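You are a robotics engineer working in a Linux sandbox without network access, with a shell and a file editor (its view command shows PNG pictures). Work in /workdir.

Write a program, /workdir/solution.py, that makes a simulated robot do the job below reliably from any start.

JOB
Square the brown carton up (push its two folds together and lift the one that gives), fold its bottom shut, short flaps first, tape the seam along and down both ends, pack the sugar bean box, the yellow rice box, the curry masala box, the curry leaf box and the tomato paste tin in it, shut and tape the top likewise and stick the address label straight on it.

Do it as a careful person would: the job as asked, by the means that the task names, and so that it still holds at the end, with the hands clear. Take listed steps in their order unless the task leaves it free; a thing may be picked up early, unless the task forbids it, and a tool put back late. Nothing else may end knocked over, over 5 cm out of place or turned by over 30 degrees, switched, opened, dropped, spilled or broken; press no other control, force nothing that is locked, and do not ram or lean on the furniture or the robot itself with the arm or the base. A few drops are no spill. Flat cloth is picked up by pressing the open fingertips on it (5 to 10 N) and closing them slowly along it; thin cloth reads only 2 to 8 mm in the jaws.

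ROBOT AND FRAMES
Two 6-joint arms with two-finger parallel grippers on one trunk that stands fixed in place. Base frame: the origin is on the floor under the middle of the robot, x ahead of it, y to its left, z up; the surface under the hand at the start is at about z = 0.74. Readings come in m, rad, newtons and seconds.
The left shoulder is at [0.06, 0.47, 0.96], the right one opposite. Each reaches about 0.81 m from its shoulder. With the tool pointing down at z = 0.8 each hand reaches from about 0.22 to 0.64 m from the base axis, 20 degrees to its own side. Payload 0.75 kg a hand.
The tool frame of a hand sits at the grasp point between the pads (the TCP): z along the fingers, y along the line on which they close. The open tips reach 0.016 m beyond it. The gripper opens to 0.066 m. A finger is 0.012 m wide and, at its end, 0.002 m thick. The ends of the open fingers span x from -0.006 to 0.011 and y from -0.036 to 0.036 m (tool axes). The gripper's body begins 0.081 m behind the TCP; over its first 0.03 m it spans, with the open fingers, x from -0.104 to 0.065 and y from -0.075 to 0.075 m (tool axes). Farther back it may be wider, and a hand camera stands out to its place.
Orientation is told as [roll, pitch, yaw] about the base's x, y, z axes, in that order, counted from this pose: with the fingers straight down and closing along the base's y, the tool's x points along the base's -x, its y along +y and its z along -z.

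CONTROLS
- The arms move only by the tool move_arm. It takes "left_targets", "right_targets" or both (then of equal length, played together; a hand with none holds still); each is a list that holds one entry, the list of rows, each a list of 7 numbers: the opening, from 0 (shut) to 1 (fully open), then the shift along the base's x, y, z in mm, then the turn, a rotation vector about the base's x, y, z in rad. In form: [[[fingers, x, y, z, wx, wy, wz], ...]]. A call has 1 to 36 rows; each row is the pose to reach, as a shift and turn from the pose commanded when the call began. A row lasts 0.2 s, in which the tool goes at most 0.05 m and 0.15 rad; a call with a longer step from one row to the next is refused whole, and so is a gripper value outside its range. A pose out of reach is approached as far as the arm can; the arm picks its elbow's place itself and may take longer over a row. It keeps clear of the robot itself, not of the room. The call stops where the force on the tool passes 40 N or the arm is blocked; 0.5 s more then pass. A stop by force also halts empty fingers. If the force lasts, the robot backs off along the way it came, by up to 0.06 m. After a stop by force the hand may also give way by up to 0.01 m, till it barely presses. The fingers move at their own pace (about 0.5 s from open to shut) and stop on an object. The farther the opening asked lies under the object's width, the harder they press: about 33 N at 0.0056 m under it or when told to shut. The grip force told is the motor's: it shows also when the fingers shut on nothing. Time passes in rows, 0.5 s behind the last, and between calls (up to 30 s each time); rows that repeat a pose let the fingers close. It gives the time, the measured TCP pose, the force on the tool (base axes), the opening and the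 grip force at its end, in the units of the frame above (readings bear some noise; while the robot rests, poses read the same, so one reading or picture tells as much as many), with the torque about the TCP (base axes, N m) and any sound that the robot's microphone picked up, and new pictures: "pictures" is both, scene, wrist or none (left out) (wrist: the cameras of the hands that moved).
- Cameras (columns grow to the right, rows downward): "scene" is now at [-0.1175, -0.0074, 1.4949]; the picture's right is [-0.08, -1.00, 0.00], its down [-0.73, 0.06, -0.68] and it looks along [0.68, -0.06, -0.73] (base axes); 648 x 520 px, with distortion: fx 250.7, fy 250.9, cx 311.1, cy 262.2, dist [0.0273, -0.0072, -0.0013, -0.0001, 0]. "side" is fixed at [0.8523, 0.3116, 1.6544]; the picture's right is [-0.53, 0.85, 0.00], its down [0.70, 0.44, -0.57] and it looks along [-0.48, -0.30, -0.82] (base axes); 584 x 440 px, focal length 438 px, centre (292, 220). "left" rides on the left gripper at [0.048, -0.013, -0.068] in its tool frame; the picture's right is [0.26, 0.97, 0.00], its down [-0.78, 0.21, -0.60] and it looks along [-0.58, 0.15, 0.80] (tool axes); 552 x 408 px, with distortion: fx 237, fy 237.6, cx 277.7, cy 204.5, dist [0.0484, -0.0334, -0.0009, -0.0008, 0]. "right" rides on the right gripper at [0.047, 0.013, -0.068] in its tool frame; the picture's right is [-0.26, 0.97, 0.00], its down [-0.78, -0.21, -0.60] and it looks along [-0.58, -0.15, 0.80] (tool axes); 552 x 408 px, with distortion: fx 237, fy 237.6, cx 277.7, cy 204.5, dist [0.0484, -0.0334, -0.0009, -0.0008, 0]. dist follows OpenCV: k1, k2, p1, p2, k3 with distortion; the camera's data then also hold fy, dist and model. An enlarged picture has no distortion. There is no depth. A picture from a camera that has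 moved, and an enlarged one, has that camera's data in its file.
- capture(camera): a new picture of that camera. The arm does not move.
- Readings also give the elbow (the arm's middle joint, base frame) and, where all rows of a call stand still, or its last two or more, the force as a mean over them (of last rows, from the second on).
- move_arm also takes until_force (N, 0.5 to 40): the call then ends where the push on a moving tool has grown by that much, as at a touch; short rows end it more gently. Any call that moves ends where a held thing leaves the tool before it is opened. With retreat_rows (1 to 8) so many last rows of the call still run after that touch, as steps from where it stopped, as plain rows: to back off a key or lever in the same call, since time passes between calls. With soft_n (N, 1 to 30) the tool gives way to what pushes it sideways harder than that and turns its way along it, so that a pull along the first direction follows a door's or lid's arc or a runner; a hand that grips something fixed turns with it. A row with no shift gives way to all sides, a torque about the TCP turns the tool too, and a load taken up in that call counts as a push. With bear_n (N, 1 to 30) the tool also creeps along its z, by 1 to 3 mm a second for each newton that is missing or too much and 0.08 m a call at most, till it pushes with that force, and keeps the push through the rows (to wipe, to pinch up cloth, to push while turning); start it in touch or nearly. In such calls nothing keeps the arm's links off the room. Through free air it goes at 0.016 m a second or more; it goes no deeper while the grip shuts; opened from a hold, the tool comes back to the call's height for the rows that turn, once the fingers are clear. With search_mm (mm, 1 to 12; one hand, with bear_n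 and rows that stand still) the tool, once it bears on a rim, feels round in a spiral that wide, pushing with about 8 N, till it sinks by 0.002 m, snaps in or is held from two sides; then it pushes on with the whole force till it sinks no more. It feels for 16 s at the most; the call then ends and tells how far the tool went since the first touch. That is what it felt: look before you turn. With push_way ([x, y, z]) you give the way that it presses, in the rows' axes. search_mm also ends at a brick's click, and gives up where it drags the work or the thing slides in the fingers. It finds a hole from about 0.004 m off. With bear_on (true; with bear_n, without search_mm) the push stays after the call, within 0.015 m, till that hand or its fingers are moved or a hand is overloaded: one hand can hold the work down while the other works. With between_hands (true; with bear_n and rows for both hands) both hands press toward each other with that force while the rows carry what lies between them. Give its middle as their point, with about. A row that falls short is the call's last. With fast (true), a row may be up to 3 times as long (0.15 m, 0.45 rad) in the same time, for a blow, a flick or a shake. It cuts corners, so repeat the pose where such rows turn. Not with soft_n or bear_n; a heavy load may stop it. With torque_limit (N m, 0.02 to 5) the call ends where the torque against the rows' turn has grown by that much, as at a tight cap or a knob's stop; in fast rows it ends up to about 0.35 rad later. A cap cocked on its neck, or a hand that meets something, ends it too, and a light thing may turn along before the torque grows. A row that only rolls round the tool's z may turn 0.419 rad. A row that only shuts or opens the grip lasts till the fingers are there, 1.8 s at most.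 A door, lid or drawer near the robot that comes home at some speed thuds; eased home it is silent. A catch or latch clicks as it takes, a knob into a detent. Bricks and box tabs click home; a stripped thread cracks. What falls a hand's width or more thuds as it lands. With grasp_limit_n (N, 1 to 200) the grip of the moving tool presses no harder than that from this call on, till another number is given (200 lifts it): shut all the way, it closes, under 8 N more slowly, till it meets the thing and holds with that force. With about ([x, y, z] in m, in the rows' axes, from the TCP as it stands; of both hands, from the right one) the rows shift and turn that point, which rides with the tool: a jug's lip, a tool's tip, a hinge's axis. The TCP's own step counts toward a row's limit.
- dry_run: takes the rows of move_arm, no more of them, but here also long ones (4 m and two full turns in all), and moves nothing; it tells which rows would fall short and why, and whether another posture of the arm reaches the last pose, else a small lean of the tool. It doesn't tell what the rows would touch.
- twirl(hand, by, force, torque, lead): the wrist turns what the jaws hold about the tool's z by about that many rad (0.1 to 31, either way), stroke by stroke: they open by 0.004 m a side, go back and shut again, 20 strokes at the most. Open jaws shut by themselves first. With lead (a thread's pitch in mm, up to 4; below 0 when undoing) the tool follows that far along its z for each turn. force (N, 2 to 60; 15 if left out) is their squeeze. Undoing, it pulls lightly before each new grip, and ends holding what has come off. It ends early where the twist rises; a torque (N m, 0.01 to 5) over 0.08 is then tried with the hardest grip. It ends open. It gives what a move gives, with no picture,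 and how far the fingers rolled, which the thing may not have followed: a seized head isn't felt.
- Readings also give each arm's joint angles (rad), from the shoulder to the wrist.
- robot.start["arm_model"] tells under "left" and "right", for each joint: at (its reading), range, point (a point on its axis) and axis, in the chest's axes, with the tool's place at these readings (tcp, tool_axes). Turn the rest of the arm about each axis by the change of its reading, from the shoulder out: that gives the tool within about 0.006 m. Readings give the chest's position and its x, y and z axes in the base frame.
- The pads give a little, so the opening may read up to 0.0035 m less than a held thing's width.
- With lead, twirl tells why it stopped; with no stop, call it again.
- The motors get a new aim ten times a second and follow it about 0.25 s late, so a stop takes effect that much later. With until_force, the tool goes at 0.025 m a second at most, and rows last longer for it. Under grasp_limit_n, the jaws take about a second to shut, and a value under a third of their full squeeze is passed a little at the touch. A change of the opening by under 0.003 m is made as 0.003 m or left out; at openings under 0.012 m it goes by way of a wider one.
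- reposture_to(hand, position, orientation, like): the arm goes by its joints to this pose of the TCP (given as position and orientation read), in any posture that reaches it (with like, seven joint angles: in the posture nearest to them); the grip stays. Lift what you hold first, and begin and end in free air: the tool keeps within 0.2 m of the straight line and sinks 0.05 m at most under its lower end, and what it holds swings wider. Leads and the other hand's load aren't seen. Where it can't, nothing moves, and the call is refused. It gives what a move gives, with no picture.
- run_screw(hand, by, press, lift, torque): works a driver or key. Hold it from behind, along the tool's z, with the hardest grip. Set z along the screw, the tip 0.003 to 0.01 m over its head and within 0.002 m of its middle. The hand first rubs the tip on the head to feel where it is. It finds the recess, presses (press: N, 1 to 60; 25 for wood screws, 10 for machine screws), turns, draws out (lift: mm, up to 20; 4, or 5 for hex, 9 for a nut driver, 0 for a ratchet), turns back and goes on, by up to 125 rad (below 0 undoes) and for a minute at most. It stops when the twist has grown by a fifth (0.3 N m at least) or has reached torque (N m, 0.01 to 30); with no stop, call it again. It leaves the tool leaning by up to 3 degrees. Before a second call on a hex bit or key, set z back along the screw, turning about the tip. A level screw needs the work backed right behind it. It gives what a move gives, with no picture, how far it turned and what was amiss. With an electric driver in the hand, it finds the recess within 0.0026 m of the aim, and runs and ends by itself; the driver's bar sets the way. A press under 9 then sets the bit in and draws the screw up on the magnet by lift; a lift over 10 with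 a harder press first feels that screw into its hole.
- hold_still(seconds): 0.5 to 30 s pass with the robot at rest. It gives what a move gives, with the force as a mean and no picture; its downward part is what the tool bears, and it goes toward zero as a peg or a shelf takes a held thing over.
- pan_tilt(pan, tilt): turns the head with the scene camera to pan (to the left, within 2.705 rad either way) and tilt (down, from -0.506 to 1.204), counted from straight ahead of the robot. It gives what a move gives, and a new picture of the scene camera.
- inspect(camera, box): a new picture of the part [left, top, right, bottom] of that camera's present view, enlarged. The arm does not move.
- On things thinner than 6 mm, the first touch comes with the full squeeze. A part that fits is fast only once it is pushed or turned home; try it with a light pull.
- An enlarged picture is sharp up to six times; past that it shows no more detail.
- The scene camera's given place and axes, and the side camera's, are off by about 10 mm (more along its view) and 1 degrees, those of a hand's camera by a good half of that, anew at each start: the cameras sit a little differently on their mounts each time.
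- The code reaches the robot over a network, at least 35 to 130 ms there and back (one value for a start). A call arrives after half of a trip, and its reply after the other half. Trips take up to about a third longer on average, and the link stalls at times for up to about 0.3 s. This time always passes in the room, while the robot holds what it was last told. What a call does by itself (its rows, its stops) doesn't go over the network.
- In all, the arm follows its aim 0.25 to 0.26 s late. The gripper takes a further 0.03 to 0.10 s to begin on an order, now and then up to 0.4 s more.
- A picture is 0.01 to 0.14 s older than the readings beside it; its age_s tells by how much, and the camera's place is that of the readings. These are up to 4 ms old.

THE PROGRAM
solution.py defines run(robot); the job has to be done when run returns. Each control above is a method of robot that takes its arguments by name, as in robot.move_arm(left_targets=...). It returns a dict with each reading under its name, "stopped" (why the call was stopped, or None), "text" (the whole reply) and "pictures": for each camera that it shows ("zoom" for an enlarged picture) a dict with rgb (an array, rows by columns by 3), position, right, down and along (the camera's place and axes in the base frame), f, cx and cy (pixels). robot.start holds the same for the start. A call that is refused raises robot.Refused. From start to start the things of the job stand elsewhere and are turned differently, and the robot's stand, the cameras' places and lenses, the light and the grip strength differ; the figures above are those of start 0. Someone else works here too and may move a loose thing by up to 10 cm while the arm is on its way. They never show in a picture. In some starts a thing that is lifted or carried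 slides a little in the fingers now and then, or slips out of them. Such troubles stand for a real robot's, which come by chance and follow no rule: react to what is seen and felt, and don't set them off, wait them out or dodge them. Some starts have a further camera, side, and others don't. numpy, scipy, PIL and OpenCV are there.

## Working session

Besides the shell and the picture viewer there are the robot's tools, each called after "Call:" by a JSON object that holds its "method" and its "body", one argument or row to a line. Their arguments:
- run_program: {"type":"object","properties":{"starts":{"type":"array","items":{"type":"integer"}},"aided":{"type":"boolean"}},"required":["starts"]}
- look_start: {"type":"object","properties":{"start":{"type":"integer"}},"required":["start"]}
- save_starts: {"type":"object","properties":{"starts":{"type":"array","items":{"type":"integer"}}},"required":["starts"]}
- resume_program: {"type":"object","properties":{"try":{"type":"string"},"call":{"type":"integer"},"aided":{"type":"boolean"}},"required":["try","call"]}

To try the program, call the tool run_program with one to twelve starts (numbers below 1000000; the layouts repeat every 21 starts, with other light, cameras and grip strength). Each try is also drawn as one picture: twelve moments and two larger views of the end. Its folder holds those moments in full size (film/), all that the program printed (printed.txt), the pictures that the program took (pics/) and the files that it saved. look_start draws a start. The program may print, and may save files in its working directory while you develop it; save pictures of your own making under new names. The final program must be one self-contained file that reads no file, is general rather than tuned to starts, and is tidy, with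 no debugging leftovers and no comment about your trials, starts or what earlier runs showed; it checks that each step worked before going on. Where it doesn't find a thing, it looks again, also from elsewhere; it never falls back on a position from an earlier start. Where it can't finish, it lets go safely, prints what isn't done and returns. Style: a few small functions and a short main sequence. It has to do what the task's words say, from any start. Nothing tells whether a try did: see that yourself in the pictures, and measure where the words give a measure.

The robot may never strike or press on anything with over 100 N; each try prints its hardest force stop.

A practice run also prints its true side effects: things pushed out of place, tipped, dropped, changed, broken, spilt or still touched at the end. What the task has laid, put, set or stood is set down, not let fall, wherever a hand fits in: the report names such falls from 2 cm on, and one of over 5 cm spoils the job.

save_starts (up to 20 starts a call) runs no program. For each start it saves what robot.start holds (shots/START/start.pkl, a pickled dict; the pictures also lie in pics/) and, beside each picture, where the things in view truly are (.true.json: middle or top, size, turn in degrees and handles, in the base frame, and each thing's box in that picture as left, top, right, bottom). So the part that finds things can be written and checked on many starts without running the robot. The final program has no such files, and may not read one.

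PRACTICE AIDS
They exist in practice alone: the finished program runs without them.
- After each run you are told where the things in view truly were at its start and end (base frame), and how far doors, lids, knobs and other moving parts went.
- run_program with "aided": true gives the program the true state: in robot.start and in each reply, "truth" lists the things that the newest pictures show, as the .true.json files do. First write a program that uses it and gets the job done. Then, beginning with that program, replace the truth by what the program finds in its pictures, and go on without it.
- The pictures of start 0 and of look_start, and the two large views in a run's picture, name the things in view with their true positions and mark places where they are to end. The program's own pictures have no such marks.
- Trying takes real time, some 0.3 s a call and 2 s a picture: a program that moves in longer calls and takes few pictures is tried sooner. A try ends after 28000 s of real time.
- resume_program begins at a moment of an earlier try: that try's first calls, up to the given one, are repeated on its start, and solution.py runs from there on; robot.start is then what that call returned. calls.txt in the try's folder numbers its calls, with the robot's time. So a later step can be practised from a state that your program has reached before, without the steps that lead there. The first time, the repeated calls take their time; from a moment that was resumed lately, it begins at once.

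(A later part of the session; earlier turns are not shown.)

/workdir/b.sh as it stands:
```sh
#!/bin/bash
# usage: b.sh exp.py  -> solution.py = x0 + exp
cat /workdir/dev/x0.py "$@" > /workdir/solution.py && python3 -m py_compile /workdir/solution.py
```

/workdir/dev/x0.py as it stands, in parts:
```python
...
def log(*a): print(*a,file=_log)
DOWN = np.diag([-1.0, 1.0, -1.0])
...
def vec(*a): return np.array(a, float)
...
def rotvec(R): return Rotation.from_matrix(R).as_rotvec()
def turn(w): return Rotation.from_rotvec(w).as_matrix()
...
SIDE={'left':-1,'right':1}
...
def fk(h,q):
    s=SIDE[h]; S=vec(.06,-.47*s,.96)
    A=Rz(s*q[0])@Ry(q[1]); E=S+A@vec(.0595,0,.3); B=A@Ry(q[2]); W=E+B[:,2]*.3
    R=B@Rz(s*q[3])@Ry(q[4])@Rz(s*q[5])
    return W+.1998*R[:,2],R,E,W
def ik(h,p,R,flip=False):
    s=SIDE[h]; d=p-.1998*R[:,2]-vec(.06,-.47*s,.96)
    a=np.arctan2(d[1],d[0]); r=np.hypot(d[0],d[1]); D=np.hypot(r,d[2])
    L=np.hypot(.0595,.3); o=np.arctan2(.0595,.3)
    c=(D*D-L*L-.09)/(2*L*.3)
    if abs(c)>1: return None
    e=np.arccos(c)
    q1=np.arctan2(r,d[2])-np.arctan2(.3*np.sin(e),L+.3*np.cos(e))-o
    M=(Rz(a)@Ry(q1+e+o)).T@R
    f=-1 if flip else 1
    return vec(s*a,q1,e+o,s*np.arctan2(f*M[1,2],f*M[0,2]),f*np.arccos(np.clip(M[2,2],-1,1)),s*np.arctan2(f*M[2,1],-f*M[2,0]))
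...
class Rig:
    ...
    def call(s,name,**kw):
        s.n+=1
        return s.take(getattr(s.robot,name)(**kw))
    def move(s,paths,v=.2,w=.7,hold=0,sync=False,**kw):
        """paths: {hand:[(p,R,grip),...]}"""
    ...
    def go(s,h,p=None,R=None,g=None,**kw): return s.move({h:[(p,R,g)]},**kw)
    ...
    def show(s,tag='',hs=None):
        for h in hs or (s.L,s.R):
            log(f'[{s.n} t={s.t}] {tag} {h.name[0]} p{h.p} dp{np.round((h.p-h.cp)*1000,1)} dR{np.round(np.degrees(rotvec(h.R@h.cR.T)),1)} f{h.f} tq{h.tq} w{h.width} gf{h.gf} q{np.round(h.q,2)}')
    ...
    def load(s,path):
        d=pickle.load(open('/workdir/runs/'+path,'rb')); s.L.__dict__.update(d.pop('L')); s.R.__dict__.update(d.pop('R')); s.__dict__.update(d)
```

View /workdir/tmp/m.png

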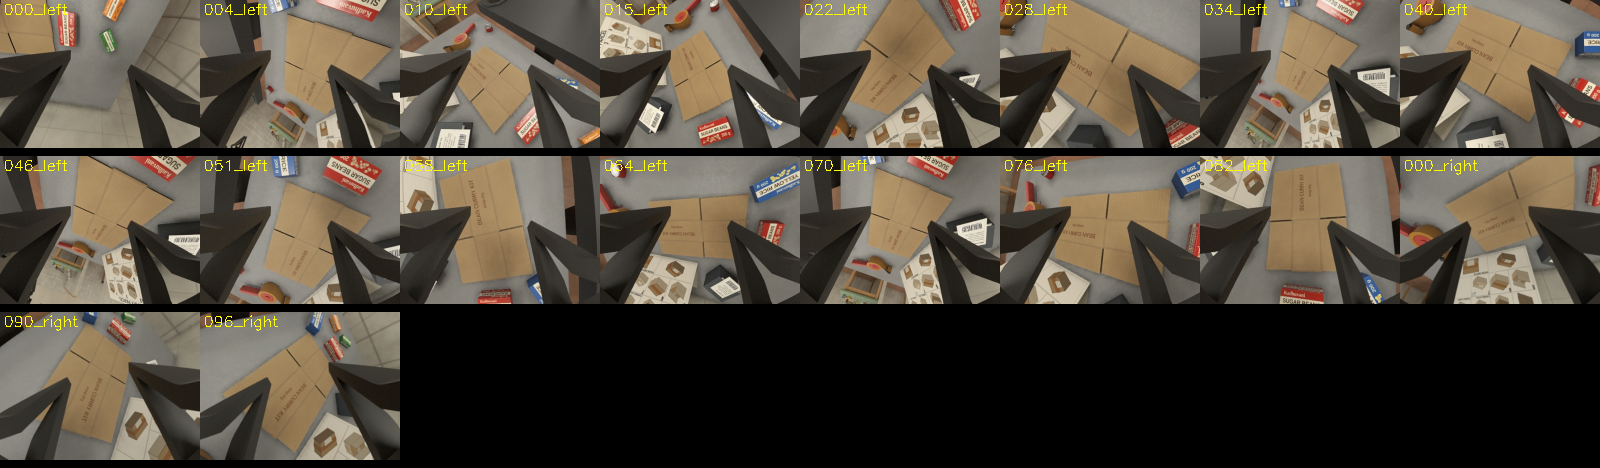

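```bash
cd /workdir/tmp && cat > ana1.py <<'EOF'
import sys; sys.path.insert(0,'/workdir/dev')
from x0 import *
def jac(h,q):
    p,R,_,_=fk(h,q); J=np.zeros((6,6))
    for i in range(6):
        d=q.copy(); d[i]+=1e-5; p2,R2,_,_=fk(h,d); J[:3,i]=(p2-p)/1e-5; J[3:,i]=rotvec(R2@R.T)/1e-5
    return J
if __name__=='__main__':
  for run in ('005_start11','005_start5'):
    D,T=pickle.load(open(f'/workdir/runs/{run}/D.pkl','rb'))
    for h in ('left','right'):
        E=[];TQ=[];DQ=[];K=[];FE=[]
        for a,b in zip(D[:-1],D[1:]):
            H=b[h]
            if np.allclose(a[h]['cp'],H['cp']) and b['kind']!='still': continue
            if b['kind']=='still' and np.allclose(D[D.index(b) if False else 0][h]['cp'],9): continue
            qc=ik(h,H['cp'],H['cR']); qm=ik(h,H['p'],H['R'])
            FE.append(np.r_[fk(h,H['q'])[0]-H['p'],qm-H['q']])
            E.append(qc-qm); TQ.append(jac(h,qm).T@np.r_[H['f'],H['tq']]); DQ.append(qm-ik(h,a[h]['p'],a[h]['R'])); K.append(b['kind'])
        E,TQ,DQ=map(np.array,(E,TQ,DQ)); K=np.array(K)
        print(run,h,'fk err',np.abs(FE).max(0))
        for i in range(6):
            A=np.c_[E[:,i],np.ones(len(E))]; c,*_=np.linalg.lstsq(A,TQ[:,i],rcond=None)
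            m=(K!='still'); pos=m&(DQ[:,i]>.004); neg=m&(DQ[:,i]<-.004)
            print(i,'k %.1f b %.3f res %.3f'%(c[0],c[1],np.std(TQ[:,i]-A@c)),' e+ %.4f(%.4f) e- %.4f(%.4f)'%(E[pos,i].mean(),E[pos,i].std(),E[neg,i].mean(),E[neg,i].std()),'t+ %.2f(%.2f) t- %.2f(%.2f)'%(TQ[pos,i].mean(),TQ[pos,i].std(),TQ[neg,i].mean(),TQ[neg,i].std()),'creep %.4f'%np.abs(DQ[K=='still',i]).max())
EOF
python3 ana1.py
```

```text
005_start11 left fk err [0.0008 0.0004 0.0008 0.0017 0.0017 0.0025 0.0039 0.0023 0.0062]
0 k -0.9 b -0.116 res 0.657  e+ 0.0018(0.0057) e- 0.0000(0.0052) t+ -0.33(0.63) t- 0.07(0.81) creep 0.0036
1 k -20.5 b -0.069 res 0.561  e+ 0.0045(0.0124) e- -0.0227(0.0123) t+ -0.40(0.49) t- 0.65(0.61) creep 0.0062
2 k -86.9 b -0.156 res 0.843  e+ 0.0047(0.0084) e- -0.0094(0.0091) t+ -1.01(0.86) t- 0.88(1.13) creep 0.0095
3 k 0.1 b 0.007 res 0.247  e+ 0.0140(0.0183) e- 0.0063(0.0184) t+ 0.06(0.28) t- -0.09(0.26) creep 0.0077
4 k -2.2 b -0.125 res 0.852  e+ 0.0058(0.0111) e- -0.0043(0.0126) t+ -0.02(1.04) t- -0.23(0.80) creep 0.0052
5 k -0.2 b 0.004 res 0.026  e+ -0.0141(0.0161) e- -0.0132(0.0175) t+ -0.01(0.03) t- 0.01(0.02) creep 0.0075
005_start11 right fk err [0.0007 0.0005 0.0008 0.0016 0.0024 0.0038 0.0018 0.003  0.003 ]
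0 k -8.9 b 0.130 res 0.564  e+ 0.0102(0.0054) e- 0.0047(0.0044) t+ -0.14(0.57) t- 0.25(0.69) creep 0.0036
1 k -3.2 b 0.367 res 0.473  e+ 0.0139(0.0124) e- -0.0142(0.0109) t+ 0.35(0.57) t- 0.26(0.28) creep 0.0090
2 k -28.2 b 0.798 res 1.240  e+ 0.0135(0.0153) e- 0.0001(0.0159) t+ -1.26(0.56) t- 1.47(1.04) creep 0.0162
3 k -6.3 b -0.160 res 0.181  e+ -0.0038(0.0133) e- -0.0206(0.0084) t+ -0.10(0.22) t- 0.03(0.19) creep 0.0037
4 k 13.9 b 0.467 res 0.964  e+ -0.0087(0.0152) e- -0.0149(0.0128) t+ 0.78(1.01) t- -0.33(1.02) creep 0.0080
5 k 0.2 b -0.002 res 0.023  e+ -0.0017(0.0120) e- -0.0043(0.0136) t+ -0.01(0.03) t- 0.00(0.02) creep 0.0036
005_start5 left fk err [0.0007 0.0009 0.0007 0.0019 0.0025 0.0049 0.0053 0.0037 0.0046]
0 k 19.4 b -0.026 res 0.658  e+ 0.0019(0.0053) e- -0.0008(0.0048) t+ 0.03(0.83) t- -0.07(0.58) creep 0.0016
1 k 4.6 b 0.228 res 0.602  e+ 0.0092(0.0075) e- -0.0259(0.0095) t+ 0.64(0.40) t- 0.29(0.63) creep 0.0065
2 k -83.1 b -0.252 res 1.054  e+ 0.0071(0.0071) e- -0.0172(0.0156) t+ -1.67(0.53) t- 1.90(0.90) creep 0.0104
3 k -0.5 b -0.024 res 0.214  e+ 0.0163(0.0215) e- 0.0050(0.0199) t+ 0.04(0.24) t- -0.08(0.23) creep 0.0051
4 k 38.2 b -0.076 res 1.026  e+ 0.0083(0.0105) e- -0.0062(0.0112) t+ 0.62(1.31) t- -0.63(0.93) creep 0.0047
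5 k 0.2 b 0.011 res 0.029  e+ -0.0160(0.0217) e- -0.0138(0.0162) t+ -0.01(0.03) t- 0.02(0.02) creep 0.0094
005_start5 right fk err [0.0006 0.0008 0.001  0.0017 0.0025 0.004  0.0025 0.003  0.0031]
0 k -2.6 b -0.002 res 0.824  e+ 0.0058(0.0064) e- 0.0016(0.0059) t+ -0.18(0.84) t- -0.16(0.95) creep 0.0016
1 k 2.8 b 0.290 res 0.616  e+ 0.0208(0.0118) e- -0.0264(0.0122) t+ 0.58(0.74) t- 0.19(0.50) creep 0.0083
2 k -31.1 b 0.099 res 1.540  e+ 0.0142(0.0181) e- -0.0080(0.0245) t+ -1.45(1.25) t- 1.83(0.74) creep 0.0128
3 k -0.7 b -0.013 res 0.223  e+ -0.0007(0.0158) e- -0.0118(0.0175) t+ -0.04(0.24) t- -0.01(0.26) creep 0.0035
4 k 13.8 b -0.064 res 1.349  e+ -0.0020(0.0209) e- -0.0114(0.0206) t+ 0.38(1.47) t- -0.37(1.50) creep 0.0115
5 k 0.4 b 0.003 res 0.023  e+ -0.0086(0.0149) e- -0.0119(0.0111) t+ -0.01(0.02) t- 0.00(0.03) creep 0.0037
```

```bash
cd /workdir/tmp && cat > ana2.py <<'EOF'
from ana1 import *
from scipy.optimize import least_squares
import itertools
for run in ('005_start11','005_start5'):
    D,T=pickle.load(open(f'/workdir/runs/{run}/D.pkl','rb'))
    for h in ('left','right'):
        S=[(a[h],b[h],b['kind']) for a,b in zip(D[:-1],D[1:]) if not np.allclose(a[h]['cp'],b[h]['cp'])]
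        QM=np.array([ik(h,b['p'],b['R']) for a,b,k in S])
        def err(x):
            return np.array([ik(h,b['cp']+x[:3],b['cR']@turn(x[3:6])) for a,b,k in S])-QM
        # direction of last commanded motion
        def lastdir(a,b):
            w=rotvec(b['cR']@a['cR'].T); d=b['cp']-a['cp']; n=max(np.linalg.norm(d)/.03,np.linalg.norm(w)/.1,1)
            return ik(h,b['cp'],b['cR'])-ik(h,b['cp']-d/n,turn(-w/n)@b['cR'])
        DR=np.array([lastdir(a,b) for a,b,k in S]); G=np.tanh(DR/.01)
        r=least_squares(lambda x:(err(x)-G*x[6:12]).ravel(),np.zeros(12),loss='soft_l1',f_scale=.005)
        print(run,h,r.x,'res',(err(r.x)-G*r.x[6:12]).std(0))
        if run=='005_start5' and h=='right':
            E=err(r.x)
            for i in range(24): print(S[i][2][:2],np.round(DR[i]*1000).astype(int),np.round(E[i]*1000).astype(int),S[i][1]['f'],np.round(jac(h,QM[i]).T@np.r_[S[i][1]['f'],S[i][1]['tq']],1))
EOF
python3 ana2.py
```

```text
005_start11 left [ 0.0017 -0.0005  0.0021  0.0068 -0.0154 -0.0043  0.0035  0.0114  0.008   0.0059  0.0063  0.0056] res [0.0015 0.0098 0.0045 0.0035 0.0055 0.0034]
005_start11 right [ 0.0007 -0.0001  0.0089 -0.0173 -0.0104  0.0021  0.0031  0.009   0.0114  0.0058  0.0039  0.0034] res [0.0024 0.0094 0.0056 0.005  0.0042 0.0052]
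005_start5 left [ 0.0014 -0.0007  0.0028  0.004  -0.0163 -0.0052  0.0035  0.0169  0.0077  0.0042  0.008   0.0048] res [0.0017 0.0081 0.0077 0.0046 0.0048 0.0045]Traceback (most recent call last):
  File "/workdir/tmp/ana2.py", line 16, in <module>
    r=least_squares(lambda x:(err(x)-G*x[6:12]).ravel(),np.zeros(12),loss='soft_l1',f_scale=.005)
    return func(*args, **kwargs)
    result = trf(vector_fun.fun, vector_fun.jac, x0, f0, J0, lb, ub, ftol, xtol,
                 gtol, max_nfev, x_scale, loss_function, tr_solver,
                 tr_options.copy(), verbose, callback=callback_wrapped)
    return trf_no_bounds(
        fun, jac, x0, f0, J0, ftol, xtol, gtol, max_nfev, x_scale,
        loss_function, tr_solver, tr_options, verbose, callback=callback)
    f_new = fun(x_new)
    self._update_fun()
    ~~~~~~~~~~~~~~~~^^
    self.f = self.fun_wrapped(xp_copy(self.x))
             ~~~~~~~~~~~~~~~~^^^^^^^^^^^^^^^^^
    return np.atleast_1d(self.fun(x))
                         ~~~~~~~~^^^
    return self.f(x, *self.args, **self.kwargs)
           ~~~~~~^^^^^^^^^^^^^^^^^^^^^^^^^^^^^^
  File "/workdir/tmp/ana2.py", line 16, in <lambda>
    r=least_squares(lambda x:(err(x)-G*x[6:12]).ravel(),np.zeros(12),loss='soft_l1',f_scale=.005)
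                              ~~~^^^
  File "/workdir/tmp/ana2.py", line 10, in err
    return np.array([ik(h,b['cp']+x[:3],b['cR']@turn(x[3:6])) for a,b,k in S])-QM
           ~~~~~~~~^^^^^^^^^^^^^^^^^^^^^^^^^^^^^^^^^^^^^^^^^^^^^^^^^^^^^^^^^^^
ValueError: setting an array element with a sequence. The requested array has an inhomogeneous shape after 1 dimensions. The detected shape was (44,) + inhomogeneous part.
```

```bash
cd /workdir/tmp && sed -i 's/    if abs(c)>1: return None/    if abs(c)>1 and not clip: return None\n    c=np.clip(c,-1,1)/; s/def ik(h,p,R,flip=False)/def ik(h,p,R,flip=False,clip=False)/' ../dev/x0.py && cat > ana2.py <<'EOF'
from ana1 import *
from scipy.optimize import least_squares
_ik=ik
ik=lambda h,p,R:_ik(h,p,R,clip=True)
for run in ('005_start11','005_start5'):
    D,T=pickle.load(open(f'/workdir/runs/{run}/D.pkl','rb'))
    for h in ('left','right'):
        R0=D[0][h]['cR'].T@DOWN
        S=[(a[h],b[h],b['kind']) for a,b in zip(D[:-1],D[1:]) if not np.allclose(a[h]['cp'],b[h]['cp']) and b[h]['q'][2]>.6]
        QM=np.array([ik(h,b['p'],b['R']) for a,b,k in S])
        def err(x):
            return np.array([ik(h,b['cp']+x[:3],b['cR']@R0) for a,b,k in S])-QM
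        def lastdir(a,b):
            w=rotvec(b['cR']@a['cR'].T); d=b['cp']-a['cp']; n=max(np.linalg.norm(d)/.03,np.linalg.norm(w)/.1,1)
            return ik(h,b['cp'],b['cR'])-ik(h,b['cp']-d/n,turn(-w/n)@b['cR'])
        DR=np.array([lastdir(a,b) for a,b,k in S]); G=np.tanh(DR/.01)
        r=least_squares(lambda x:(err(x)-G*x[3:9]).ravel(),np.zeros(9),loss='soft_l1',f_scale=.005)
        print(run,h,r.x,'res',(err(r.x)-G*r.x[3:9]).std(0),(err(r.x)-G*r.x[3:9]).mean(0))
        if run=='005_start5' and h=='left':
            E=err(r.x)
            for i in range(27): print(S[i][2][:2],np.round(DR[i]*1000).astype(int),np.round(E[i]*1000).astype(int),S[i][1]['f'],S[i][1]['tq'],np.round((jac(h,QM[i])[:3].T@S[i][1]['f'])[:3],1))
EOF
python3 ana2.py
```

```text
005_start11 left [ 0.0004 -0.0008  0.0021  0.0032  0.0111  0.0085  0.0045  0.0052  0.0036] res [0.0025 0.0099 0.0047 0.008  0.0065 0.0079] [ 0.0019 -0.0135 -0.0056  0.0054 -0.0004 -0.003 ]
005_start11 right [ 0.0009 -0.0002  0.0079  0.0034  0.0105  0.011   0.0068  0.0037  0.0031] res [0.0029 0.009  0.0073 0.0061 0.006  0.0057] [ 0.0013 -0.0085 -0.0052 -0.0031 -0.0011 -0.0011]
005_start5 left [ 0.0001 -0.0007  0.0029  0.0031  0.0176  0.0084  0.0042  0.007   0.0041] res [0.0026 0.0086 0.0081 0.0091 0.0061 0.0081] [ 0.0013 -0.0147 -0.007   0.0045 -0.0002 -0.0036]
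mo [ 15  55 -60  12  29 -79] [  5  -3 -12   0  -1  -6] [-8.4  4.1 -0.8] [ 0.01 -0.2   0.07] [0.6 0.6 2.5]
sm [-13 -16  56   0 -52 -16] [  0 -20   5   0 -11  -1] [ 5.2 -3.1  0.7] [ 0.09  0.13 -0.06] [-0.1 -0.6 -1.7]
sm [  4  17   5   6 -20 -15] [ 5 -4 -1 -2 -8 -5] [1.8 0.2 3.3] [ 0.11  0.12 -0.04] [-0.5 -1.6 -1.2]
mo [ -8 -31  36  26 -29  86] [ -3 -34  -1   7  -1   1] [ 8.4 -1.7  0.4] [ 0.02  0.06 -0.16] [-1.5  0.5 -1.5]
sm [-40 -14 -20 -45  83 -20] [ -1 -32 -17   0  14  -9] [-0.8  0.4 -3.2] [-0.01 -0.08  0.22] [0.  1.2 0.9]
sm [ -3  35   4  -1   8 -57] [ -1   5 -13   3  12 -11] [-4.4 -0.2 -0.2] [-0.01 -0.09  0.19] [ 1.1 -0.3  0.7]
mo [  71  -94  111   43 -163   20] [  4 -25   7  15  -3  -2] [ 5.6 -0.8 -0.5] [ 0.02  0.04 -0.19] [-1.4  0.6 -1.1]
sm [ 29 -11 -11 -24 -51   4] [  6 -25  -5  11  -9  -7] [ 0.4  0.4 -2.6] [-0.08  0.12 -0.16] [-0.2  1.   0.9]
sm [  5  47 -32 -13 -33  18] [  1   6 -12  11  -4  -8] [-3.8  3.3 -0.9] [-0.08  0.11 -0.15] [0.1 0.  1.4]
mo [ 30  29 -34 -61  16 -52] [  5   1 -17  -7   6  -1] [-4.7  7.  -2.3] [-0.13 -0.03  0.01] [-0.2  1.2  2.4]
sm [  9   0  60 -18 -56  45] [  6  -2  -2 -12  -2  13] [ 2.1 -2.3  2.2] [ 0.11  0.16 -0.01] [-0.1 -1.2 -1.3]
sm [  6 -49  40 -32  -2 -37] [  3 -39  -1  -4  -1  -6] [ 5.9 -7.8  0. ] [0.01 0.12 0.07] [ 0.  -0.2 -2.2]
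mo [ -5 -12  46  53 -70  35] [ -5 -34  -3  15  -1  -4] [ 6.2 -6.4  0.6] [ 0.13  0.06 -0.09] [-0.6 -0.8 -2.8]
sm [  18 -111  133   10 -113  -24] [  0 -32  -1  14  -4 -18] [ 5.5 -5.9 -1. ] [ 0.08  0.13 -0.05] [-0.5  0.2 -2. ]
sm [ -17   93 -113  -26   23  -11] [ -3  11 -33   0  13  -8] [-5.   5.1 -1.1] [-0.11 -0.06  0.1 ] [0.5 0.9 2.4]
mo [ -12    8  -40  -32   50 -103] [  0  -8   0  -5  -5 -11] [-9.1  3.8 -4.3] [-0.15 -0.1   0.09] [0.8 1.4 2.7]
sm [-23 -75 131  -2 -30 -47] [ -2 -47  17  -3 -11  -6] [ 9.4 -4.6  1.9] [ 0.02  0.2  -0.02] [-0.5 -0.3 -2.3]
sm [-22  -8  12  35  16 -35] [  0 -42   8  -2   1  -4] [ 9.4 -5.   2.2] [-0.04 -0.12  0.08] [-0.3 -0.4 -2.4]
mo [  6   7   6  16 -39  92] [ 4 -3 -5 13 -5  0] [-5.9  3.5  0. ] [ 0.11  0.09 -0.16] [0.7 0.  1.1]
sm [  5 -64 106 -27 -83 -35] [  5 -43  -1   1  -2  -4] [11.3 -5.6  0.3] [ 0.01  0.15 -0.09] [-1.8 -0.5 -2.4]
sm [ 35  24 -81 -24  39  90] [  4 -12 -33   2  15  10] [-7.   3.2 -2.7] [-0.1  -0.08  0.12] [1.3 1.5 2.1]
mo [  -9  -37   55    5  -40 -114] [  1 -32   3  -1  -9  -2] [ 5.2 -3.1  0.3] [ 0.08  0.19 -0.08] [-0.3 -0.2 -1.9]
sm [ -24   32   51   13 -111  -50] [  3   4   6  -2 -21  -1] [ 1.7 -0.2  2.4] [ 0.07  0.13 -0.07] [-0.3 -1.1 -1.3]
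sm [ -8  59 -53 -46  76  10] [  3   5 -16  -7   0   8] [-6.   2.5 -1.3] [-0.05 -0.13  0.1 ] [0.5 0.9 2.5]
mo [  52   79 -155  -42  157   64] [  6   4 -18  -7   6   4] [-6.4  5.1 -2.3] [-0.15 -0.1   0.01] [0.2 1.1 2.6]
sm [ 10 -14  69   6 -68  -6] [  8 -13   9  -3 -18  -1] [ 2.8 -2.3  2.3] [ 0.17  0.08 -0.01] [-0.1 -1.1 -1.5]
sm [  4  -2 -28   2  22 -15] [  5 -14 -17   0   3  -2] [-3.7  4.1 -2.6] [-0.14 -0.14  0.  ] [-0.2  1.3  2.1]
005_start5 right [0.0009 0.0008 0.0071 0.0028 0.0221 0.009  0.0054 0.0073 0.0033] res [0.0031 0.0115 0.0118 0.0079 0.0101 0.0059] [ 0.0016 -0.0102 -0.0086 -0.0016 -0.0009 -0.0011]
```

```bash
cd /workdir/tmp && cat >> ../dev/x0.py <<'EOF'
def axes(c): return np.column_stack([c['right'],c['down'],c['along']])
def project(c,P):
    d=(np.asarray(P,float)-c['position'])@axes(c); z=np.maximum(d[...,2],1e-3); x,y=d[...,0]/z,d[...,1]/z
    if 'dist' in c:
        k1,k2,p1,p2,k3=c['dist']; r=np.minimum(x*x+y*y,2.6); s=1+r*(k1+r*(k2+r*k3))
        x,y=x*s+2*p1*x*y+p2*(r+2*x*x),y*s+p1*(r+2*y*y)+2*p2*x*y
    return np.stack([c['cx']+c['f']*x,c['cy']+c.get('fy',c['f'])*y],-1)
def rays(c,uv):
    K=np.array([[c['f'],0,c['cx']],[0,c.get('fy',c['f']),c['cy']],[0,0,1.]])
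    xy=cv2.undistortPoints(np.asarray(uv,float).reshape(-1,1,2),K,np.asarray(c.get('dist',np.zeros(5)),float)).reshape(-1,2)
    d=np.c_[xy,np.ones(len(xy))]@axes(c).T
    return (d/np.linalg.norm(d,axis=1)[:,None]).reshape(np.shape(uv)[:-1]+(3,))
def on_plane(c,uv,z):
    d=rays(c,uv); return c['position']+d*((z-c['position'][2])/d[...,2])[...,None]
def sample(img,uv):
    uv=np.asarray(uv,np.float32); m=uv.reshape(-1,uv.shape[-2],2)
    o=cv2.remap(img,m[...,0]-.5,m[...,1]-.5,cv2.INTER_LINEAR)
    return o.reshape(uv.shape[:-1]+img.shape[2:])
def rectify(c,o,a,b,na,nb,step):
    A,B=np.meshgrid(np.arange(-na,na+1)*step,np.arange(-nb,nb+1)*step)
    return sample(c['rgb'],project(c,o+A[...,None]*a+B[...,None]*b))
EOF
cat > ana3.py <<'EOF'
from ana1 import *
from scipy.optimize import least_squares
def brown(rgb):
    f=cv2.GaussianBlur(rgb.astype(np.float32),(0,0),.7); return (f[...,0]-f[...,2]), f.sum(2)/3
def outline(T):
    c=T['brown carton']; a=np.radians(c['yaw']); u=vec(np.cos(a),np.sin(a),0); n=np.cross(Z,u); C=vec(*c['centre']); C[2]=.74
    return C,u,n
def segs():
    S=[]
    for s in(1,-1):
        S+=[((-.115,s*.1365,.004),(.045,s*.1365,.004),(0,s,0)),((.06,s*.1365,.013),(.285,s*.1365,.013),(0,s,0))]
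    S+=[((-.1215,-.045,.005),(-.1215,.045,.005),(-1,0,0)),((.2915,-.045,.012),(.2915,.045,.012),(1,0,0))]
    for s in(1,-1):
        S+=[((-.118,s*.06,.005),(-.118,s*.13,.005),(-1,0,0)),((.288,s*.06,.012),(.288,s*.13,.012),(1,0,0))]
    return S
def moved(c,x):
    R=turn(x[3:]); return dict(c,position=c['position']+x[:3],right=R@c['right'],down=R@c['down'],along=R@c['along'])
def fitcam(c,T):
    C,u,n=outline(T); B=np.array([u,n,Z]); P=[];N=[]
    for a,b,o in segs():
        a,b,o=map(np.array,(a,b,o)); k=int(np.linalg.norm(b-a)/.005)
        P+=[C+(a+(b-a)*t)@B for t in np.linspace(0,1,k)]; N+=[np.cross(Z,o)@B]*k
    P,N=np.array(P),np.array(N); img,lum=brown(c['rgb']); x=np.zeros(6); H,W=img.shape
    for rng in (25,15,8,5,3,3):
        cc=moved(c,x); uv=project(cc,P); t=project(cc,P+N*.001)-uv; t/=np.linalg.norm(t,axis=1)[:,None]; nn=np.c_[-t[:,1],t[:,0]]
        s=np.arange(-rng-3,rng+3.1,.5); pts=uv[:,None]+nn[:,None]*s[None,:,None]
        pr=sample(img,pts); lu=sample(lum,pts)
        gr=pr[:,:-4]-pr[:,4:]; gr[(np.minimum(lu[:,:-4],lu[:,4:])<45)]=0; gr[:,:4]=0; gr[:,-4:]=0
        k=gr.argmax(1); i=np.arange(len(k)); ok=(gr[i,k]>18)&(uv>6).all(1)&(uv<[W-6,H-6]).all(1)&(lu[i,np.minimum(k+10,len(s)-1)]>50)
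        tg=uv+nn*s[k+2][:,None]
        f=lambda x:np.r_[((project(moved(c,x),P[ok])-tg[ok])*nn[ok]).sum(1),x[:3]/.03,x[3:]/.1]
        r=least_squares(f,x,loss='cauchy',f_scale=max(.7,rng/5)); x=r.x
    return x,ok.sum(),np.median(np.abs(r.fun)),uv[ok]
if __name__=='__main__':
  out={}
  for run in ('005_start11','005_start5'):
    D,T=pickle.load(open(f'/workdir/runs/{run}/D.pkl','rb'))
    for k,d in enumerate(D):
        if d['pic'] is None: continue
        h='scene' if d['kind']=='scene' else min(('left','right'),key=lambda h:np.linalg.norm(d[h]['p']-d['pic']['position']))
        x,n,e,_=fitcam(d['pic'],T)
        if h=='scene': print(run,'scene',x,n,e); continue
        H=d[h]; tcp=x[:3]+np.cross(x[3:],H['p']-d['pic']['position'])
        out.setdefault((run,h),[]).append((H,d['pic'],x,n,e))
        if run=='005_start5': print(h[0],'tcp',np.round(tcp*1000),'rot',np.round(np.degrees(x[3:]),1),'tool',np.round(np.degrees(H['R'].T@x[3:]),1),n,round(e,2),np.round(H['q'],1))
  pickle.dump(out,open('cal.pkl','wb'))
EOF
python3 ana3.py
```

```text
005_start11 scene [ 0.0025  0.0053  0.0162  0.0071 -0.0087 -0.0039] 182 0.07677012443157039
l tcp [0. 5. 2.] rot [0.3 2.3 0.4] tool [ 2.1  0.2 -1.1] 206 0.1 [ 0.4  0.6  1.2  0.4  1.6 -1.1]
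l tcp [6. 4. 3.] rot [-0.2  2.3 -0.7] tool [-0.6  1.8 -1.5] 173 0.03 [0.2 0.5 1.4 1.1 1.7 0.7]
l tcp [1. 2. 1.] rot [-0.6  1.9 -0.4] tool [-0.6  1.3 -1.5] 193 0.05 [ 0.4 -0.1  2.1  1.2  1.   0.6]
l tcp [ 4.  8. -0.] rot [1.4 1.7 1.2] tool [ 0.7  2.3 -0.9] 162 0.02 [ 1.   0.6  1.  -0.1  1.6  0. ]
l tcp [ 1.  7. -3.] rot [0.7 2.  0.5] tool [-1.   1.2 -1.5] 165 0.05 [0.8 0.5 1.5 0.5 0.9 0.8]
l tcp [0. 5. 2.] rot [0.6 2.1 0.4] tool [ 1.8  0.9 -0.9] 231 0.04 [ 0.5  0.6  0.9  0.3  1.9 -0.8]
l tcp [1. 5. 2.] rot [ 0.9  1.7 -0.3] tool [-1.2  1.2 -1.1] 188 0.06 [0.5 0.9 0.8 0.7 1.7 0.8]
l tcp [-1.  4. -1.] rot [-0.   2.4  0.6] tool [ 2.   0.4 -1.5] 200 0.03 [ 0.5  0.2  1.8  0.4  1.1 -1.1]
l tcp [1. 6. 1.] rot [1.1 2.1 1. ] tool [ 1.9  1.3 -1.1] 214 0.06 [ 0.7  0.5  1.3  0.1  1.6 -0.7]
l tcp [ 2.  4. -4.] rot [1.4 2.2 0.4] tool [-2.  -0.8 -1.5] 216 0.04 [0.9 0.3 1.6 0.5 0.7 1.8]
l tcp [ 3.  7. -1.] rot [1.1 2.  0.5] tool [-0.5  2.  -1.3] 182 0.03 [0.8 0.4 1.3 0.4 1.5 0.6]
l tcp [-1.  5. -1.] rot [0.6 2.2 0.8] tool [ 1.9  0.9 -1.1] 223 0.03 [ 0.6  0.3  1.4  0.2  1.5 -0.8]
l tcp [2. 5. 2.] rot [ 0.6  2.  -0.1] tool [-0.   1.7 -1.2] 184 0.01 [0.5 0.7 1.  0.8 1.6 0.3]
l tcp [ 2.  1. -0.] rot [-0.5  2.  -0.2] tool [-1.3  0.6 -1.5] 201 0.04 [0.5 0.2 1.9 1.3 0.6 1. ]
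r tcp [ 2.  4. -3.] rot [-0.6  1.3 -0.2] tool [0.7 0.3 1.3] 199 0.07 [0.4 0.4 1.6 1.1 1.2 0.5]
r tcp [ 1.  4. -2.] rot [-1.1  1.2 -0.2] tool [0.8 0.3 1.4] 194 0.04 [0.4 0.5 1.5 1.  1.4 0.2]
r tcp [-0.  3. -2.] rot [-1.   0.1 -1.4] tool [0.5 0.3 1.6] 204 0.03 [ 0.6  0.4  1.1  0.4  1.8 -0.3]
r tcp [0. 8. 1.] rot [-0.2  0.1 -1.7] tool [0.2 0.4 1.7] 146 0.1 [ 1.1  0.6  1.1 -0.1  1.4  0.1]
r tcp [3. 6. 1.] rot [-0.   0.6 -1.3] tool [0.1 0.1 1.4] 168 0.02 [0.9 0.3 1.6 0.2 1.  0.9]
r tcp [ 0.  4. -2.] rot [-1.2 -0.3 -1.6] tool [0.4 0.6 1.9] 164 0.05 [ 0.6  0.9  0.7  0.1  1.9 -0.6]
r tcp [ 2.  4. -4.] rot [-0.9  1.8  0. ] tool [ 0.8 -0.3  1.8] 190 0.04 [0.2 0.5 1.5 1.2 1.5 0.9]
r tcp [ 2.  1. -2.] rot [ 0.   0.8 -1.2] tool [-0.2  0.2  1.4] 139 0.01 [0.7 0.9 0.8 0.6 1.3 1.6]
r tcp [ 3.  3. -1.] rot [-0.1 -0.  -1.6] tool [ 0.  -0.3  1.5] 201 0.03 [0.8 0.4 1.2 0.1 1.5 0.7]
r tcp [-2.  3. -4.] rot [-1.3  0.7 -0.7] tool [ 0.5 -0.5  1.4] 175 0.02 [0.3 0.7 0.9 1.  1.9 0.9]
r tcp [ 1.  5. -1.] rot [-1.6  0.6 -1.2] tool [0.4 0.8 1.8] 179 0.04 [ 0.5  0.6  1.   0.4  1.7 -0.3]
r tcp [ 2.  3. -2.] rot [-0.4  0.5 -1.2] tool [ 0.1 -0.1  1.3] 151 0.04 [0.7 0.6 1.2 0.5 1.3 1. ]
r tcp [ 3.  1. -1.] rot [ 0.4  0.8 -1.1] tool [-0.3  0.4  1.4] 195 0.05 [0.8 0.6 0.9 0.5 1.2 1.5]
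r tcp [-0.  3. -2.] rot [-1.2 -0.1 -1.4] tool [0.7 0.4 1.7] 201 0.02 [ 0.6  0.4  1.2  0.3  1.8 -0.5]
005_start5 scene [-0.0268 -0.0095 -0.0037  0.0155 -0.0249  0.0243] 183 0.48736627424438267
```

```bash
cd /workdir && cat > dev/e4.py <<'EOF'
def run(robot):
    g=Rig(robot); L,R=g.L,g.R
    rng=np.random.default_rng(2); D=[]
    def rec(kind): D.append(dict(kind=kind,n=g.n,**{h.name:dict(h.__dict__) for h in (L,R)}))
    for h in (L,R):
        p=vec(.35,-.4*SIDE[h.name],1.05)
        r=g.call('reposture_to',hand=h.name,position=list(p),orientation=[0,0,0]); h.cp,h.cR=p,DOWN; g.show('rep',[h]); log(r['stopped'],r['text'].split('\n')[-1])
    rec('start')
    lo=vec(-.1,-.3,.7,-1.2,.4,-1.5); hi=vec(.7,.95,2.2,1.2,1.7,1.5)
    for k in range(45):
        P={}
        for h in (L,R):
            while 1:
                q=rng.uniform(lo,hi) if k%3==0 else ik(h.name,h.cp,h.cR)+rng.choice([-1,1],6)*vec(.04,.08,.08,.06,.06,.06)
                p,Rm,_,_=fk(h.name,q)
                if .9<p[2]<1.15 and -SIDE[h.name]*p[1]>.13 and .25<p[0]<.6 and Rm[2,2]<-.2 and q[2]>.5 and q[4]>.25 and abs(p[1])<.55: break
            P[h]=[(p,Rm,0)]
        g.move(P,hold=1); rec('move')
    c=vec(*g.T['brown carton']['centre'])
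    g.move({L:[(c+vec(-.03,.08,.1),DOWN)],R:[(vec(.3,-.4,1.),DOWN)]})
    for h,p in ((L,c+vec(-.03,.08,0)),(R,c+vec(-.03,-.25,0))):
        g.go(h,p+Z*.1,DOWN); g.go(h,p+Z*.04)
        for dz in (.02,.01,0,-.01,-.02,-.03,-.02,-.01,0,.01,.02,.03,.04):
            g.go(h,p+Z*dz,hold=2,v=.05); g.show(dz,[h]); rec('press')
        g.go(h,p+Z*.2-Y*SIDE[h.name]*.1)
    pickle.dump((D,g.T),open('D.pkl','wb'))
EOF
./b.sh dev/e4.py
```

```text
(no output)
```

Call:
{"method": "run_program", "body": {
  "starts": [11],
  "aided": true
}}

```text
start 11: the program ran to its end; ended at 135 s after 80 calls; force stops 13, the hardest at 64 N; side effects: none; picture: runs/006_start11/film.png
truly, at the start (base frame, m): brown carton middle [0.376, 0.075, 0.742], turned -90.0 degrees; sugar bean box middle [0.261, 0.299, 0.761], turned -174.0 degrees; brown carton inside top [0.331, 0.075, 0.828], turned -90.0 degrees; yellow rice box middle [0.339, 0.416, 0.761], turned -121.0 degrees; curry masala box middle [0.463, 0.358, 0.755], turned 91.0 degrees; curry leaf box middle [0.564, 0.127, 0.754], turned -107.0 degrees; tomato paste tin middle [0.271, -0.285, 0.759], turned -90.0 degrees; address label middle [0.591, 0.3, 0.815], turned -90.0 degrees; brown carton back wall middle [0.376, -0.095, 0.752], turned to 178.0 degrees (shut 90.0, open 0.0); brown carton back bottom flap middle [0.282, -0.095, 0.752], turned to 0.0 degrees (shut 90.0, open 0.0); brown carton right bottom flap middle [0.286, -0.13, 0.745], turned to -0.0 degrees (shut 90.0, open 0.0); brown carton back top flap middle [0.47, -0.095, 0.752], turned to 0.0 degrees (shut 90.0, open 0.0); brown carton right top flap middle [0.466, -0.13, 0.745], turned to -0.0 degrees (shut 90.0, open 0.0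); brown carton front bottom flap middle [0.282, 0.075, 0.742], turned to 0.0 degrees (shut 90.0, open 0.0); brown carton left wall middle [0.376, 0.11, 0.749], turned to 2.0 degrees (shut 90.0, open 0.0); brown carton left bottom flap middle [0.286, 0.11, 0.749], turned to 0.0 degrees (shut 90.0, open 0.0)
truly, at the end (base frame, m): brown carton middle [0.395, 0.08, 0.742], turned -91.0 degrees; sugar bean box middle [0.261, 0.299, 0.761], turned -174.0 degrees; brown carton inside top [0.351, 0.081, 0.828], turned -91.0 degrees; yellow rice box middle [0.339, 0.416, 0.761], turned -121.0 degrees; curry masala box middle [0.463, 0.358, 0.755], turned 91.0 degrees; curry leaf box middle [0.565, 0.127, 0.754], turned -106.0 degrees; tomato paste tin middle [0.271, -0.285, 0.759], turned -90.0 degrees; address label middle [0.591, 0.3, 0.815], turned -90.0 degrees; red tape gun middle [0.42, -0.331, 0.769], turned 10.0 degrees; brown carton left bottom flap middle [0.306, 0.117, 0.749], turned to 0.0 degrees (shut 90.0, open 0.0); brown carton left wall middle [0.396, 0.115, 0.749], turned to 2.0 degrees (shut 90.0, open 0.0); brown carton right wall middle [0.392, -0.125, 0.745], turned to 2.0 degrees (shut 90.0, open 0.0); brown carton right bottom flap middle [0.302, -0.123, 0.745], turned to 0.3 degrees (shut 90.0, open 0.0); brown carton back wall middle [0.393, -0.09, 0.752], turned to 178.0 degrees (shut 90.0, open 0.0); brown carton back bottom flap middle [0.299, -0.088, 0.752], turned to 0.0 degrees (shut 90.0, open 0.0); brown carton front bottom flap middle [0.301, 0.082, 0.742], turned to 0.1 degrees (shut 90.0, open 0.0)
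truly, parts that move: brown carton back wall turns from 90 (shut) to 0 (open) degrees: 178 at the start, 178 to 178 on the way, 178 at the end; brown carton back bottom flap turns from 90 (shut) to 0 (open) degrees: 0 at the start, 0 to 0 on the way, 0 at the end; brown carton right bottom flap turns from 90 (shut) to 0 (open) degrees: -0 at the start, -0 to 0.3 on the way, 0.3 at the end; brown carton back top flap turns from 90 (shut) to 0 (open) degrees: 0 at the start, 0 to 0 on the way, 0 at the end; brown carton right top flap turns from 90 (shut) to 0 (open) degrees: -0 at the start, -0 to -0 on the way, 0 at the end; brown carton front bottom flap turns from 90 (shut) to 0 (open) degrees: 0 at the start, 0 to 0.1 on the way, 0.1 at the end; brown carton left wall turns from 90 (shut) to 0 (open) degrees: 2 at the start, 2 to 2.1 on the way, 2 at the end; brown carton left bottom flap turns from 90 (shut) to 0 (open) degrees: 0 at the start, 0 to 0 on the way, 0 at the end
```

```bash
cd /workdir; cut -c1-140 runs/006*/log.txt; cd tmp; cat > ana4.py <<'EOF'
from ana1 import *
D,T=pickle.load(open(f'/workdir/runs/006_start11/D.pkl','rb'))
for h in ('left','right'):
    S=[(a[h],b[h]) for i,(a,b) in enumerate(zip(D[:-1],D[1:])) if b['kind']=='move' and i%3]
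    QM=np.array([ik(h,b['p'],b['R']) for a,b in S]); QC=np.array([ik(h,b['cp'],b['cR']) for a,b in S]); G=np.sign(QC-np.array([ik(h,a['cp'],a['cR']) for a,b in S])); E=QC-QM
    r=np.array([np.hypot(*(fk(h,q)[3]-vec(.06,-.47*SIDE[h],0))[:2]) for q in QM])
    for i in range(6):
        A=np.c_[G[:,i],np.ones(len(E)),G[:,i]*(r-.45),r-.45]; c,*_=np.linalg.lstsq(A,E[:,i],rcond=None); print(h,i,c,'res %.4f'%np.std(E[:,i]-A@c),'res0 %.4f'%np.std(E[:,i]-A[:,:2]@np.linalg.lstsq(A[:,:2],E[:,i],rcond=None)[0]))
EOF
python3 ana4.py
```

```text
[1 t=1.0] rep l p[0.3499 0.3979 1.0372] dp[ -0.1  -2.1 -12.8] dR[ 0.5  2.1 -0. ] f[ 0.   1.  -3.1] tq[-0.1  -0.16  0.02] w0.0661 gf0.1 q[ 0.
None head pan, tilt: [0.066, 0.812]
[2 t=2.7] rep r p[ 0.3525 -0.3989  1.0425] dp[ 2.5  1.1 -7.5] dR[-0.4  1.4  0. ] f[5.6 1.8 0.9] tq[-0.05  0.06 -0.02] w0.0661 gf0.1 q[ 0.24 
None head pan, tilt: [0.066, 0.812]
[51 t=95.7] 0.02 l p[0.3454 0.1559 0.7628] dp[-0.6  0.9  0.8] dR[-0.   0.2  0.1] f[-0.7  1.1  9.5] tq[ 0.18  0.17 -0.01] w0.0 gf24.9 q[0.83 
[52 t=96.8] 0.01 l p[0.3467 0.1545 0.7623] dp[ 0.7 -0.5 10.3] dR[-0.4 -0.2  0.1] f[-4.6  6.2 25.4] tq[0.22 0.25 0.03] w0.0 gf25.4 q[0.83 0.5
[53 t=98.0] 0 l p[0.3488 0.1518 0.7623] dp[ 2.8 -3.2 20.3] dR[-1.1 -0.9  0. ] f[-9.6 11.2 36. ] tq[0.24 0.32 0.  ] w0.0 gf25.8 q[0.83 0.59 1
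  stopped: stopped in row 2 (left hand): the force on the tool passed its limit at 49 N (the readings are from after the 
[54 t=98.8] -0.01 l p[0.35   0.1504 0.7628] dp[0. 0. 0.] dR[0. 0. 0.] f[ 0.2 -0.6  0. ] tq[-0.17 -0.1   0.05] w0.0 gf0.0 q[0.83 0.59 1.78 0.
  stopped: stopped in row 5 (left hand): the force on the tool passed its limit at 50 N (the readings are from after the 
[55 t=100.3] -0.02 l p[0.3543 0.1453 0.7623] dp[0. 0. 0.] dR[0. 0. 0.] f[0.2 1.2 5.5] tq[-0.15 -0.06  0.02] w0.0 gf0.0 q[0.83 0.58 1.79 0.01
  stopped: stopped in row 5 (left hand): the force on the tool passed its limit at 56 N (the readings are from after the 
[56 t=101.8] -0.03 l p[0.3573 0.1411 0.7626] dp[0. 0. 0.] dR[0. 0. 0.] f[ 1.4 -0.6  2.5] tq[-0.22 -0.07  0.05] w0.0 gf0.0 q[0.83 0.58 1.81 0
  stopped: stopped in row 5 (left hand): the force on the tool passed its limit at 60 N (the readings are from after the 
[57 t=103.3] -0.02 l p[0.356  0.1408 0.763 ] dp[0. 0. 0.] dR[0. 0. 0.] f[-1.7  2.   0.2] tq[-0.18 -0.06  0.03] w0.0 gf0.0 q[0.83 0.56 1.85 0
  stopped: stopped in row 6 (left hand): the force on the tool passed its limit at 48 N (the readings are from after the 
[58 t=105.1] -0.01 l p[0.3555 0.1394 0.7627] dp[0. 0. 0.] dR[0. 0. 0.] f[-3.1  2.1  6.4] tq[-0.22  0.   -0.01] w0.0 gf0.0 q[0.84 0.54 1.9  0
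  text: ['stops so far: 5, the hardest at 60 N']
[59 t=106.7] 0 l p[0.3535 0.1404 0.7624] dp[  7.5 -14.6  20.4] dR[-2.4 -1.9  0.1] f[ 4.3 -9.2 15.1] tq[-0.04  0.24  0.03] w0.0 gf0.0 q[0.84 
  text: ['stops so far: 5, the hardest at 60 N']
[60 t=107.8] 0.01 l p[0.3514 0.1459 0.7628] dp[ 5.4 -9.1 10.8] dR[-1.6 -1.3  0.3] f[ 5.3 -7.5  6.6] tq[-0.3  -0.1   0.11] w0.0 gf0.1 q[0.83 
  text: ['stops so far: 5, the hardest at 60 N']
[61 t=109.0] 0.02 l p[0.3473 0.1521 0.7628] dp[ 1.3 -2.9  0.8] dR[-0.3 -0.2  0.1] f[ 4.1 -4.6  0. ] tq[-0.18 -0.09  0.05] w0.0 gf0.1 q[0.83 
  text: ['stops so far: 5, the hardest at 60 N']
[62 t=110.1] 0.03 l p[0.3441 0.1568 0.7668] dp[-1.9  1.8 -5.2] dR[ 0.8  0.8 -0.1] f[ 2.  -3.9 -4.4] tq[-0.11 -0.15 -0.03] w0.0 gf0.2 q[0.83 
  text: ['stops so far: 5, the hardest at 60 N']
[63 t=111.3] 0.04 l p[0.3437 0.157  0.7756] dp[-2.3  2.  -6.4] dR[ 0.8  0.9 -0.1] f[ 2.4 -2.9 -4.5] tq[-0.16 -0.13 -0.01] w0.0 gf0.0 q[0.83 
  text: ['stops so far: 5, the hardest at 60 N']
  text: ['stops so far: 5, the hardest at 60 N']
  text: ['stops so far: 5, the hardest at 60 N']
  text: ['stops so far: 5, the hardest at 60 N']
[67 t=117.0] 0.02 r p[ 0.3471 -0.1748  0.7662] dp[1.1 0.2 4.2] dR[-0.5  1.  -0.4] f[-4.4 -6.2 25. ] tq[-0.27  0.31  0.07] w0.0 gf25.8 q[0.8 
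  stopped: stopped in row 3 (right hand): the force on the tool passed its limit at 46 N (the readings are from after the
[68 t=118.1] 0.01 r p[ 0.3496 -0.1737  0.7667] dp[0. 0. 0.] dR[0. 0. 0.] f[-0.2 -1.1  0.5] tq[ 0.08 -0.08 -0.01] w0.0 gf0.0 q[0.8  0.55 1.83
  stopped: stopped in row 5 (right hand): the force on the tool passed its limit at 48 N (the readings are from after the
[69 t=119.7] 0 r p[ 0.3507 -0.172   0.7665] dp[0. 0. 0.] dR[0. 0. 0.] f[0.9 0.7 4.7] tq[-0.12  0.14 -0.01] w0.0 gf0.1 q[0.8  0.55 1.83 0.01 
  stopped: stopped in row 5 (right hand): the force on the tool passed its limit at 62 N (the readings are from after the
[70 t=121.1] -0.01 r p[ 0.3536 -0.1689  0.7669] dp[0. 0. 0.] dR[0. 0. 0.] f[-0.3 -0.3  2.8] tq[ 0.13 -0.1  -0.01] w0.0 gf0.1 q[0.8  0.55 1.8
  stopped: stopped in row 5 (right hand): the force on the tool passed its limit at 58 N (the readings are from after the
[71 t=122.5] -0.02 r p[ 0.3552 -0.1677  0.7672] dp[0. 0. 0.] dR[0. 0. 0.] f[-0.2  0.4  3.8] tq[ 0.09 -0.08  0.04] w0.0 gf0.1 q[0.79 0.54 1.8
  stopped: stopped in row 4 (right hand): the force on the tool passed its limit at 64 N (the readings are from after the
[72 t=123.8] -0.03 r p[ 0.3573 -0.1654  0.7673] dp[0. 0. 0.] dR[0. 0. 0.] f[-0.5 -1.1  0.6] tq[ 0.09 -0.1   0.01] w0.0 gf0.1 q[0.8  0.53 1.8
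  stopped: stopped in row 5 (right hand): the force on the tool passed its limit at 59 N (the readings are from after the
[73 t=125.2] -0.02 r p[ 0.3578 -0.1656  0.7675] dp[0. 0. 0.] dR[0. 0. 0.] f[-0.5 -0.7  2.7] tq[ 0.13 -0.1   0.01] w0.0003 gf0.7 q[0.79 0.52 
  stopped: stopped in row 5 (right hand): the force on the tool passed its limit at 59 N (the readings are from after the
[74 t=126.6] -0.01 r p[ 0.3583 -0.166   0.7681] dp[0. 0. 0.] dR[0. 0. 0.] f[-1.3 -2.3  2.3] tq[ 0.09 -0.05  0.04] w0.0003 gf0.9 q[0.79 0.5  
  stopped: stopped in row 6 (right hand): the force on the tool passed its limit at 48 N (the readings are from after the
[75 t=128.2] 0 r p[ 0.3588 -0.1665  0.7683] dp[0. 0. 0.] dR[0. 0. 0.] f[-1.6 -1.7  4.3] tq[ 0.02 -0.01  0.05] w0.0003 gf1.5 q[0.79 0.48 1.99
  text: ['stops so far: 13, the hardest at 64 N']
[76 t=129.7] 0.01 r p[ 0.3587 -0.1681  0.7685] dp[12.7  6.9 16.5] dR[ 2.  -2.1 -0.2] f[ 6.   0.6 17.4] tq[-0.14  0.15  0.01] w0.0003 gf1.1 q
  text: ['stops so far: 13, the hardest at 64 N']
[77 t=130.9] 0.02 r p[ 0.355  -0.1701  0.7684] dp[9.  4.9 6.4] dR[ 1.4 -1.4 -0.1] f[5.7 5.1 6.6] tq[ 0.12 -0.16  0.03] w0.0 gf0.1 q[0.79 0.4
  text: ['stops so far: 13, the hardest at 64 N']
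[78 t=132.0] 0.03 r p[ 0.3482 -0.1748  0.7683] dp[ 2.2  0.2 -3.7] dR[ 0.1 -0.1  0. ] f[ 4.6  3.8 -2. ] tq[ 0.09 -0.11  0.03] w0.0 gf0.1 q[0.
  text: ['stops so far: 13, the hardest at 64 N']
[79 t=133.2] 0.04 r p[ 0.3458 -0.177   0.7739] dp[-0.2 -2.  -8.1] dR[-0.6  0.5  0. ] f[ 2.3  2.4 -3.5] tq[ 0.09 -0.06  0.03] w0.0 gf0.0 q[0.
  text: ['stops so far: 13, the hardest at 64 N']
left 0 [ 0.0031 -0.0008  0.0037 -0.0049] res 0.0016 res0 0.0016
left 1 [ 0.0184 -0.0227  0.026  -0.0484] res 0.0026 res0 0.0052
left 2 [ 0.0072 -0.005   0.0158 -0.0099] res 0.0033 res0 0.0035
left 3 [0.0027 0.0021 0.0007 0.0052] res 0.0060 res0 0.0061
left 4 [ 0.0058 -0.0015  0.0068  0.0061] res 0.0035 res0 0.0036
left 5 [ 0.0045 -0.0007 -0.0062 -0.0082] res 0.0045 res0 0.0045
right 0 [ 0.0028  0.0004 -0.0011  0.0074] res 0.0018 res0 0.0019
right 1 [ 0.0182 -0.0235  0.0219 -0.0668] res 0.0016 res0 0.0055
right 2 [ 0.0079 -0.0038  0.0069  0.025 ] res 0.0025 res0 0.0031
right 3 [0.0025 0.0019 0.0152 0.0188] res 0.0047 res0 0.0050
right 4 [ 0.0027 -0.0006 -0.0016 -0.007 ] res 0.0035 res0 0.0035
right 5 [ 0.0016 -0.0011  0.009  -0.0145] res 0.0046 res0 0.0048
```

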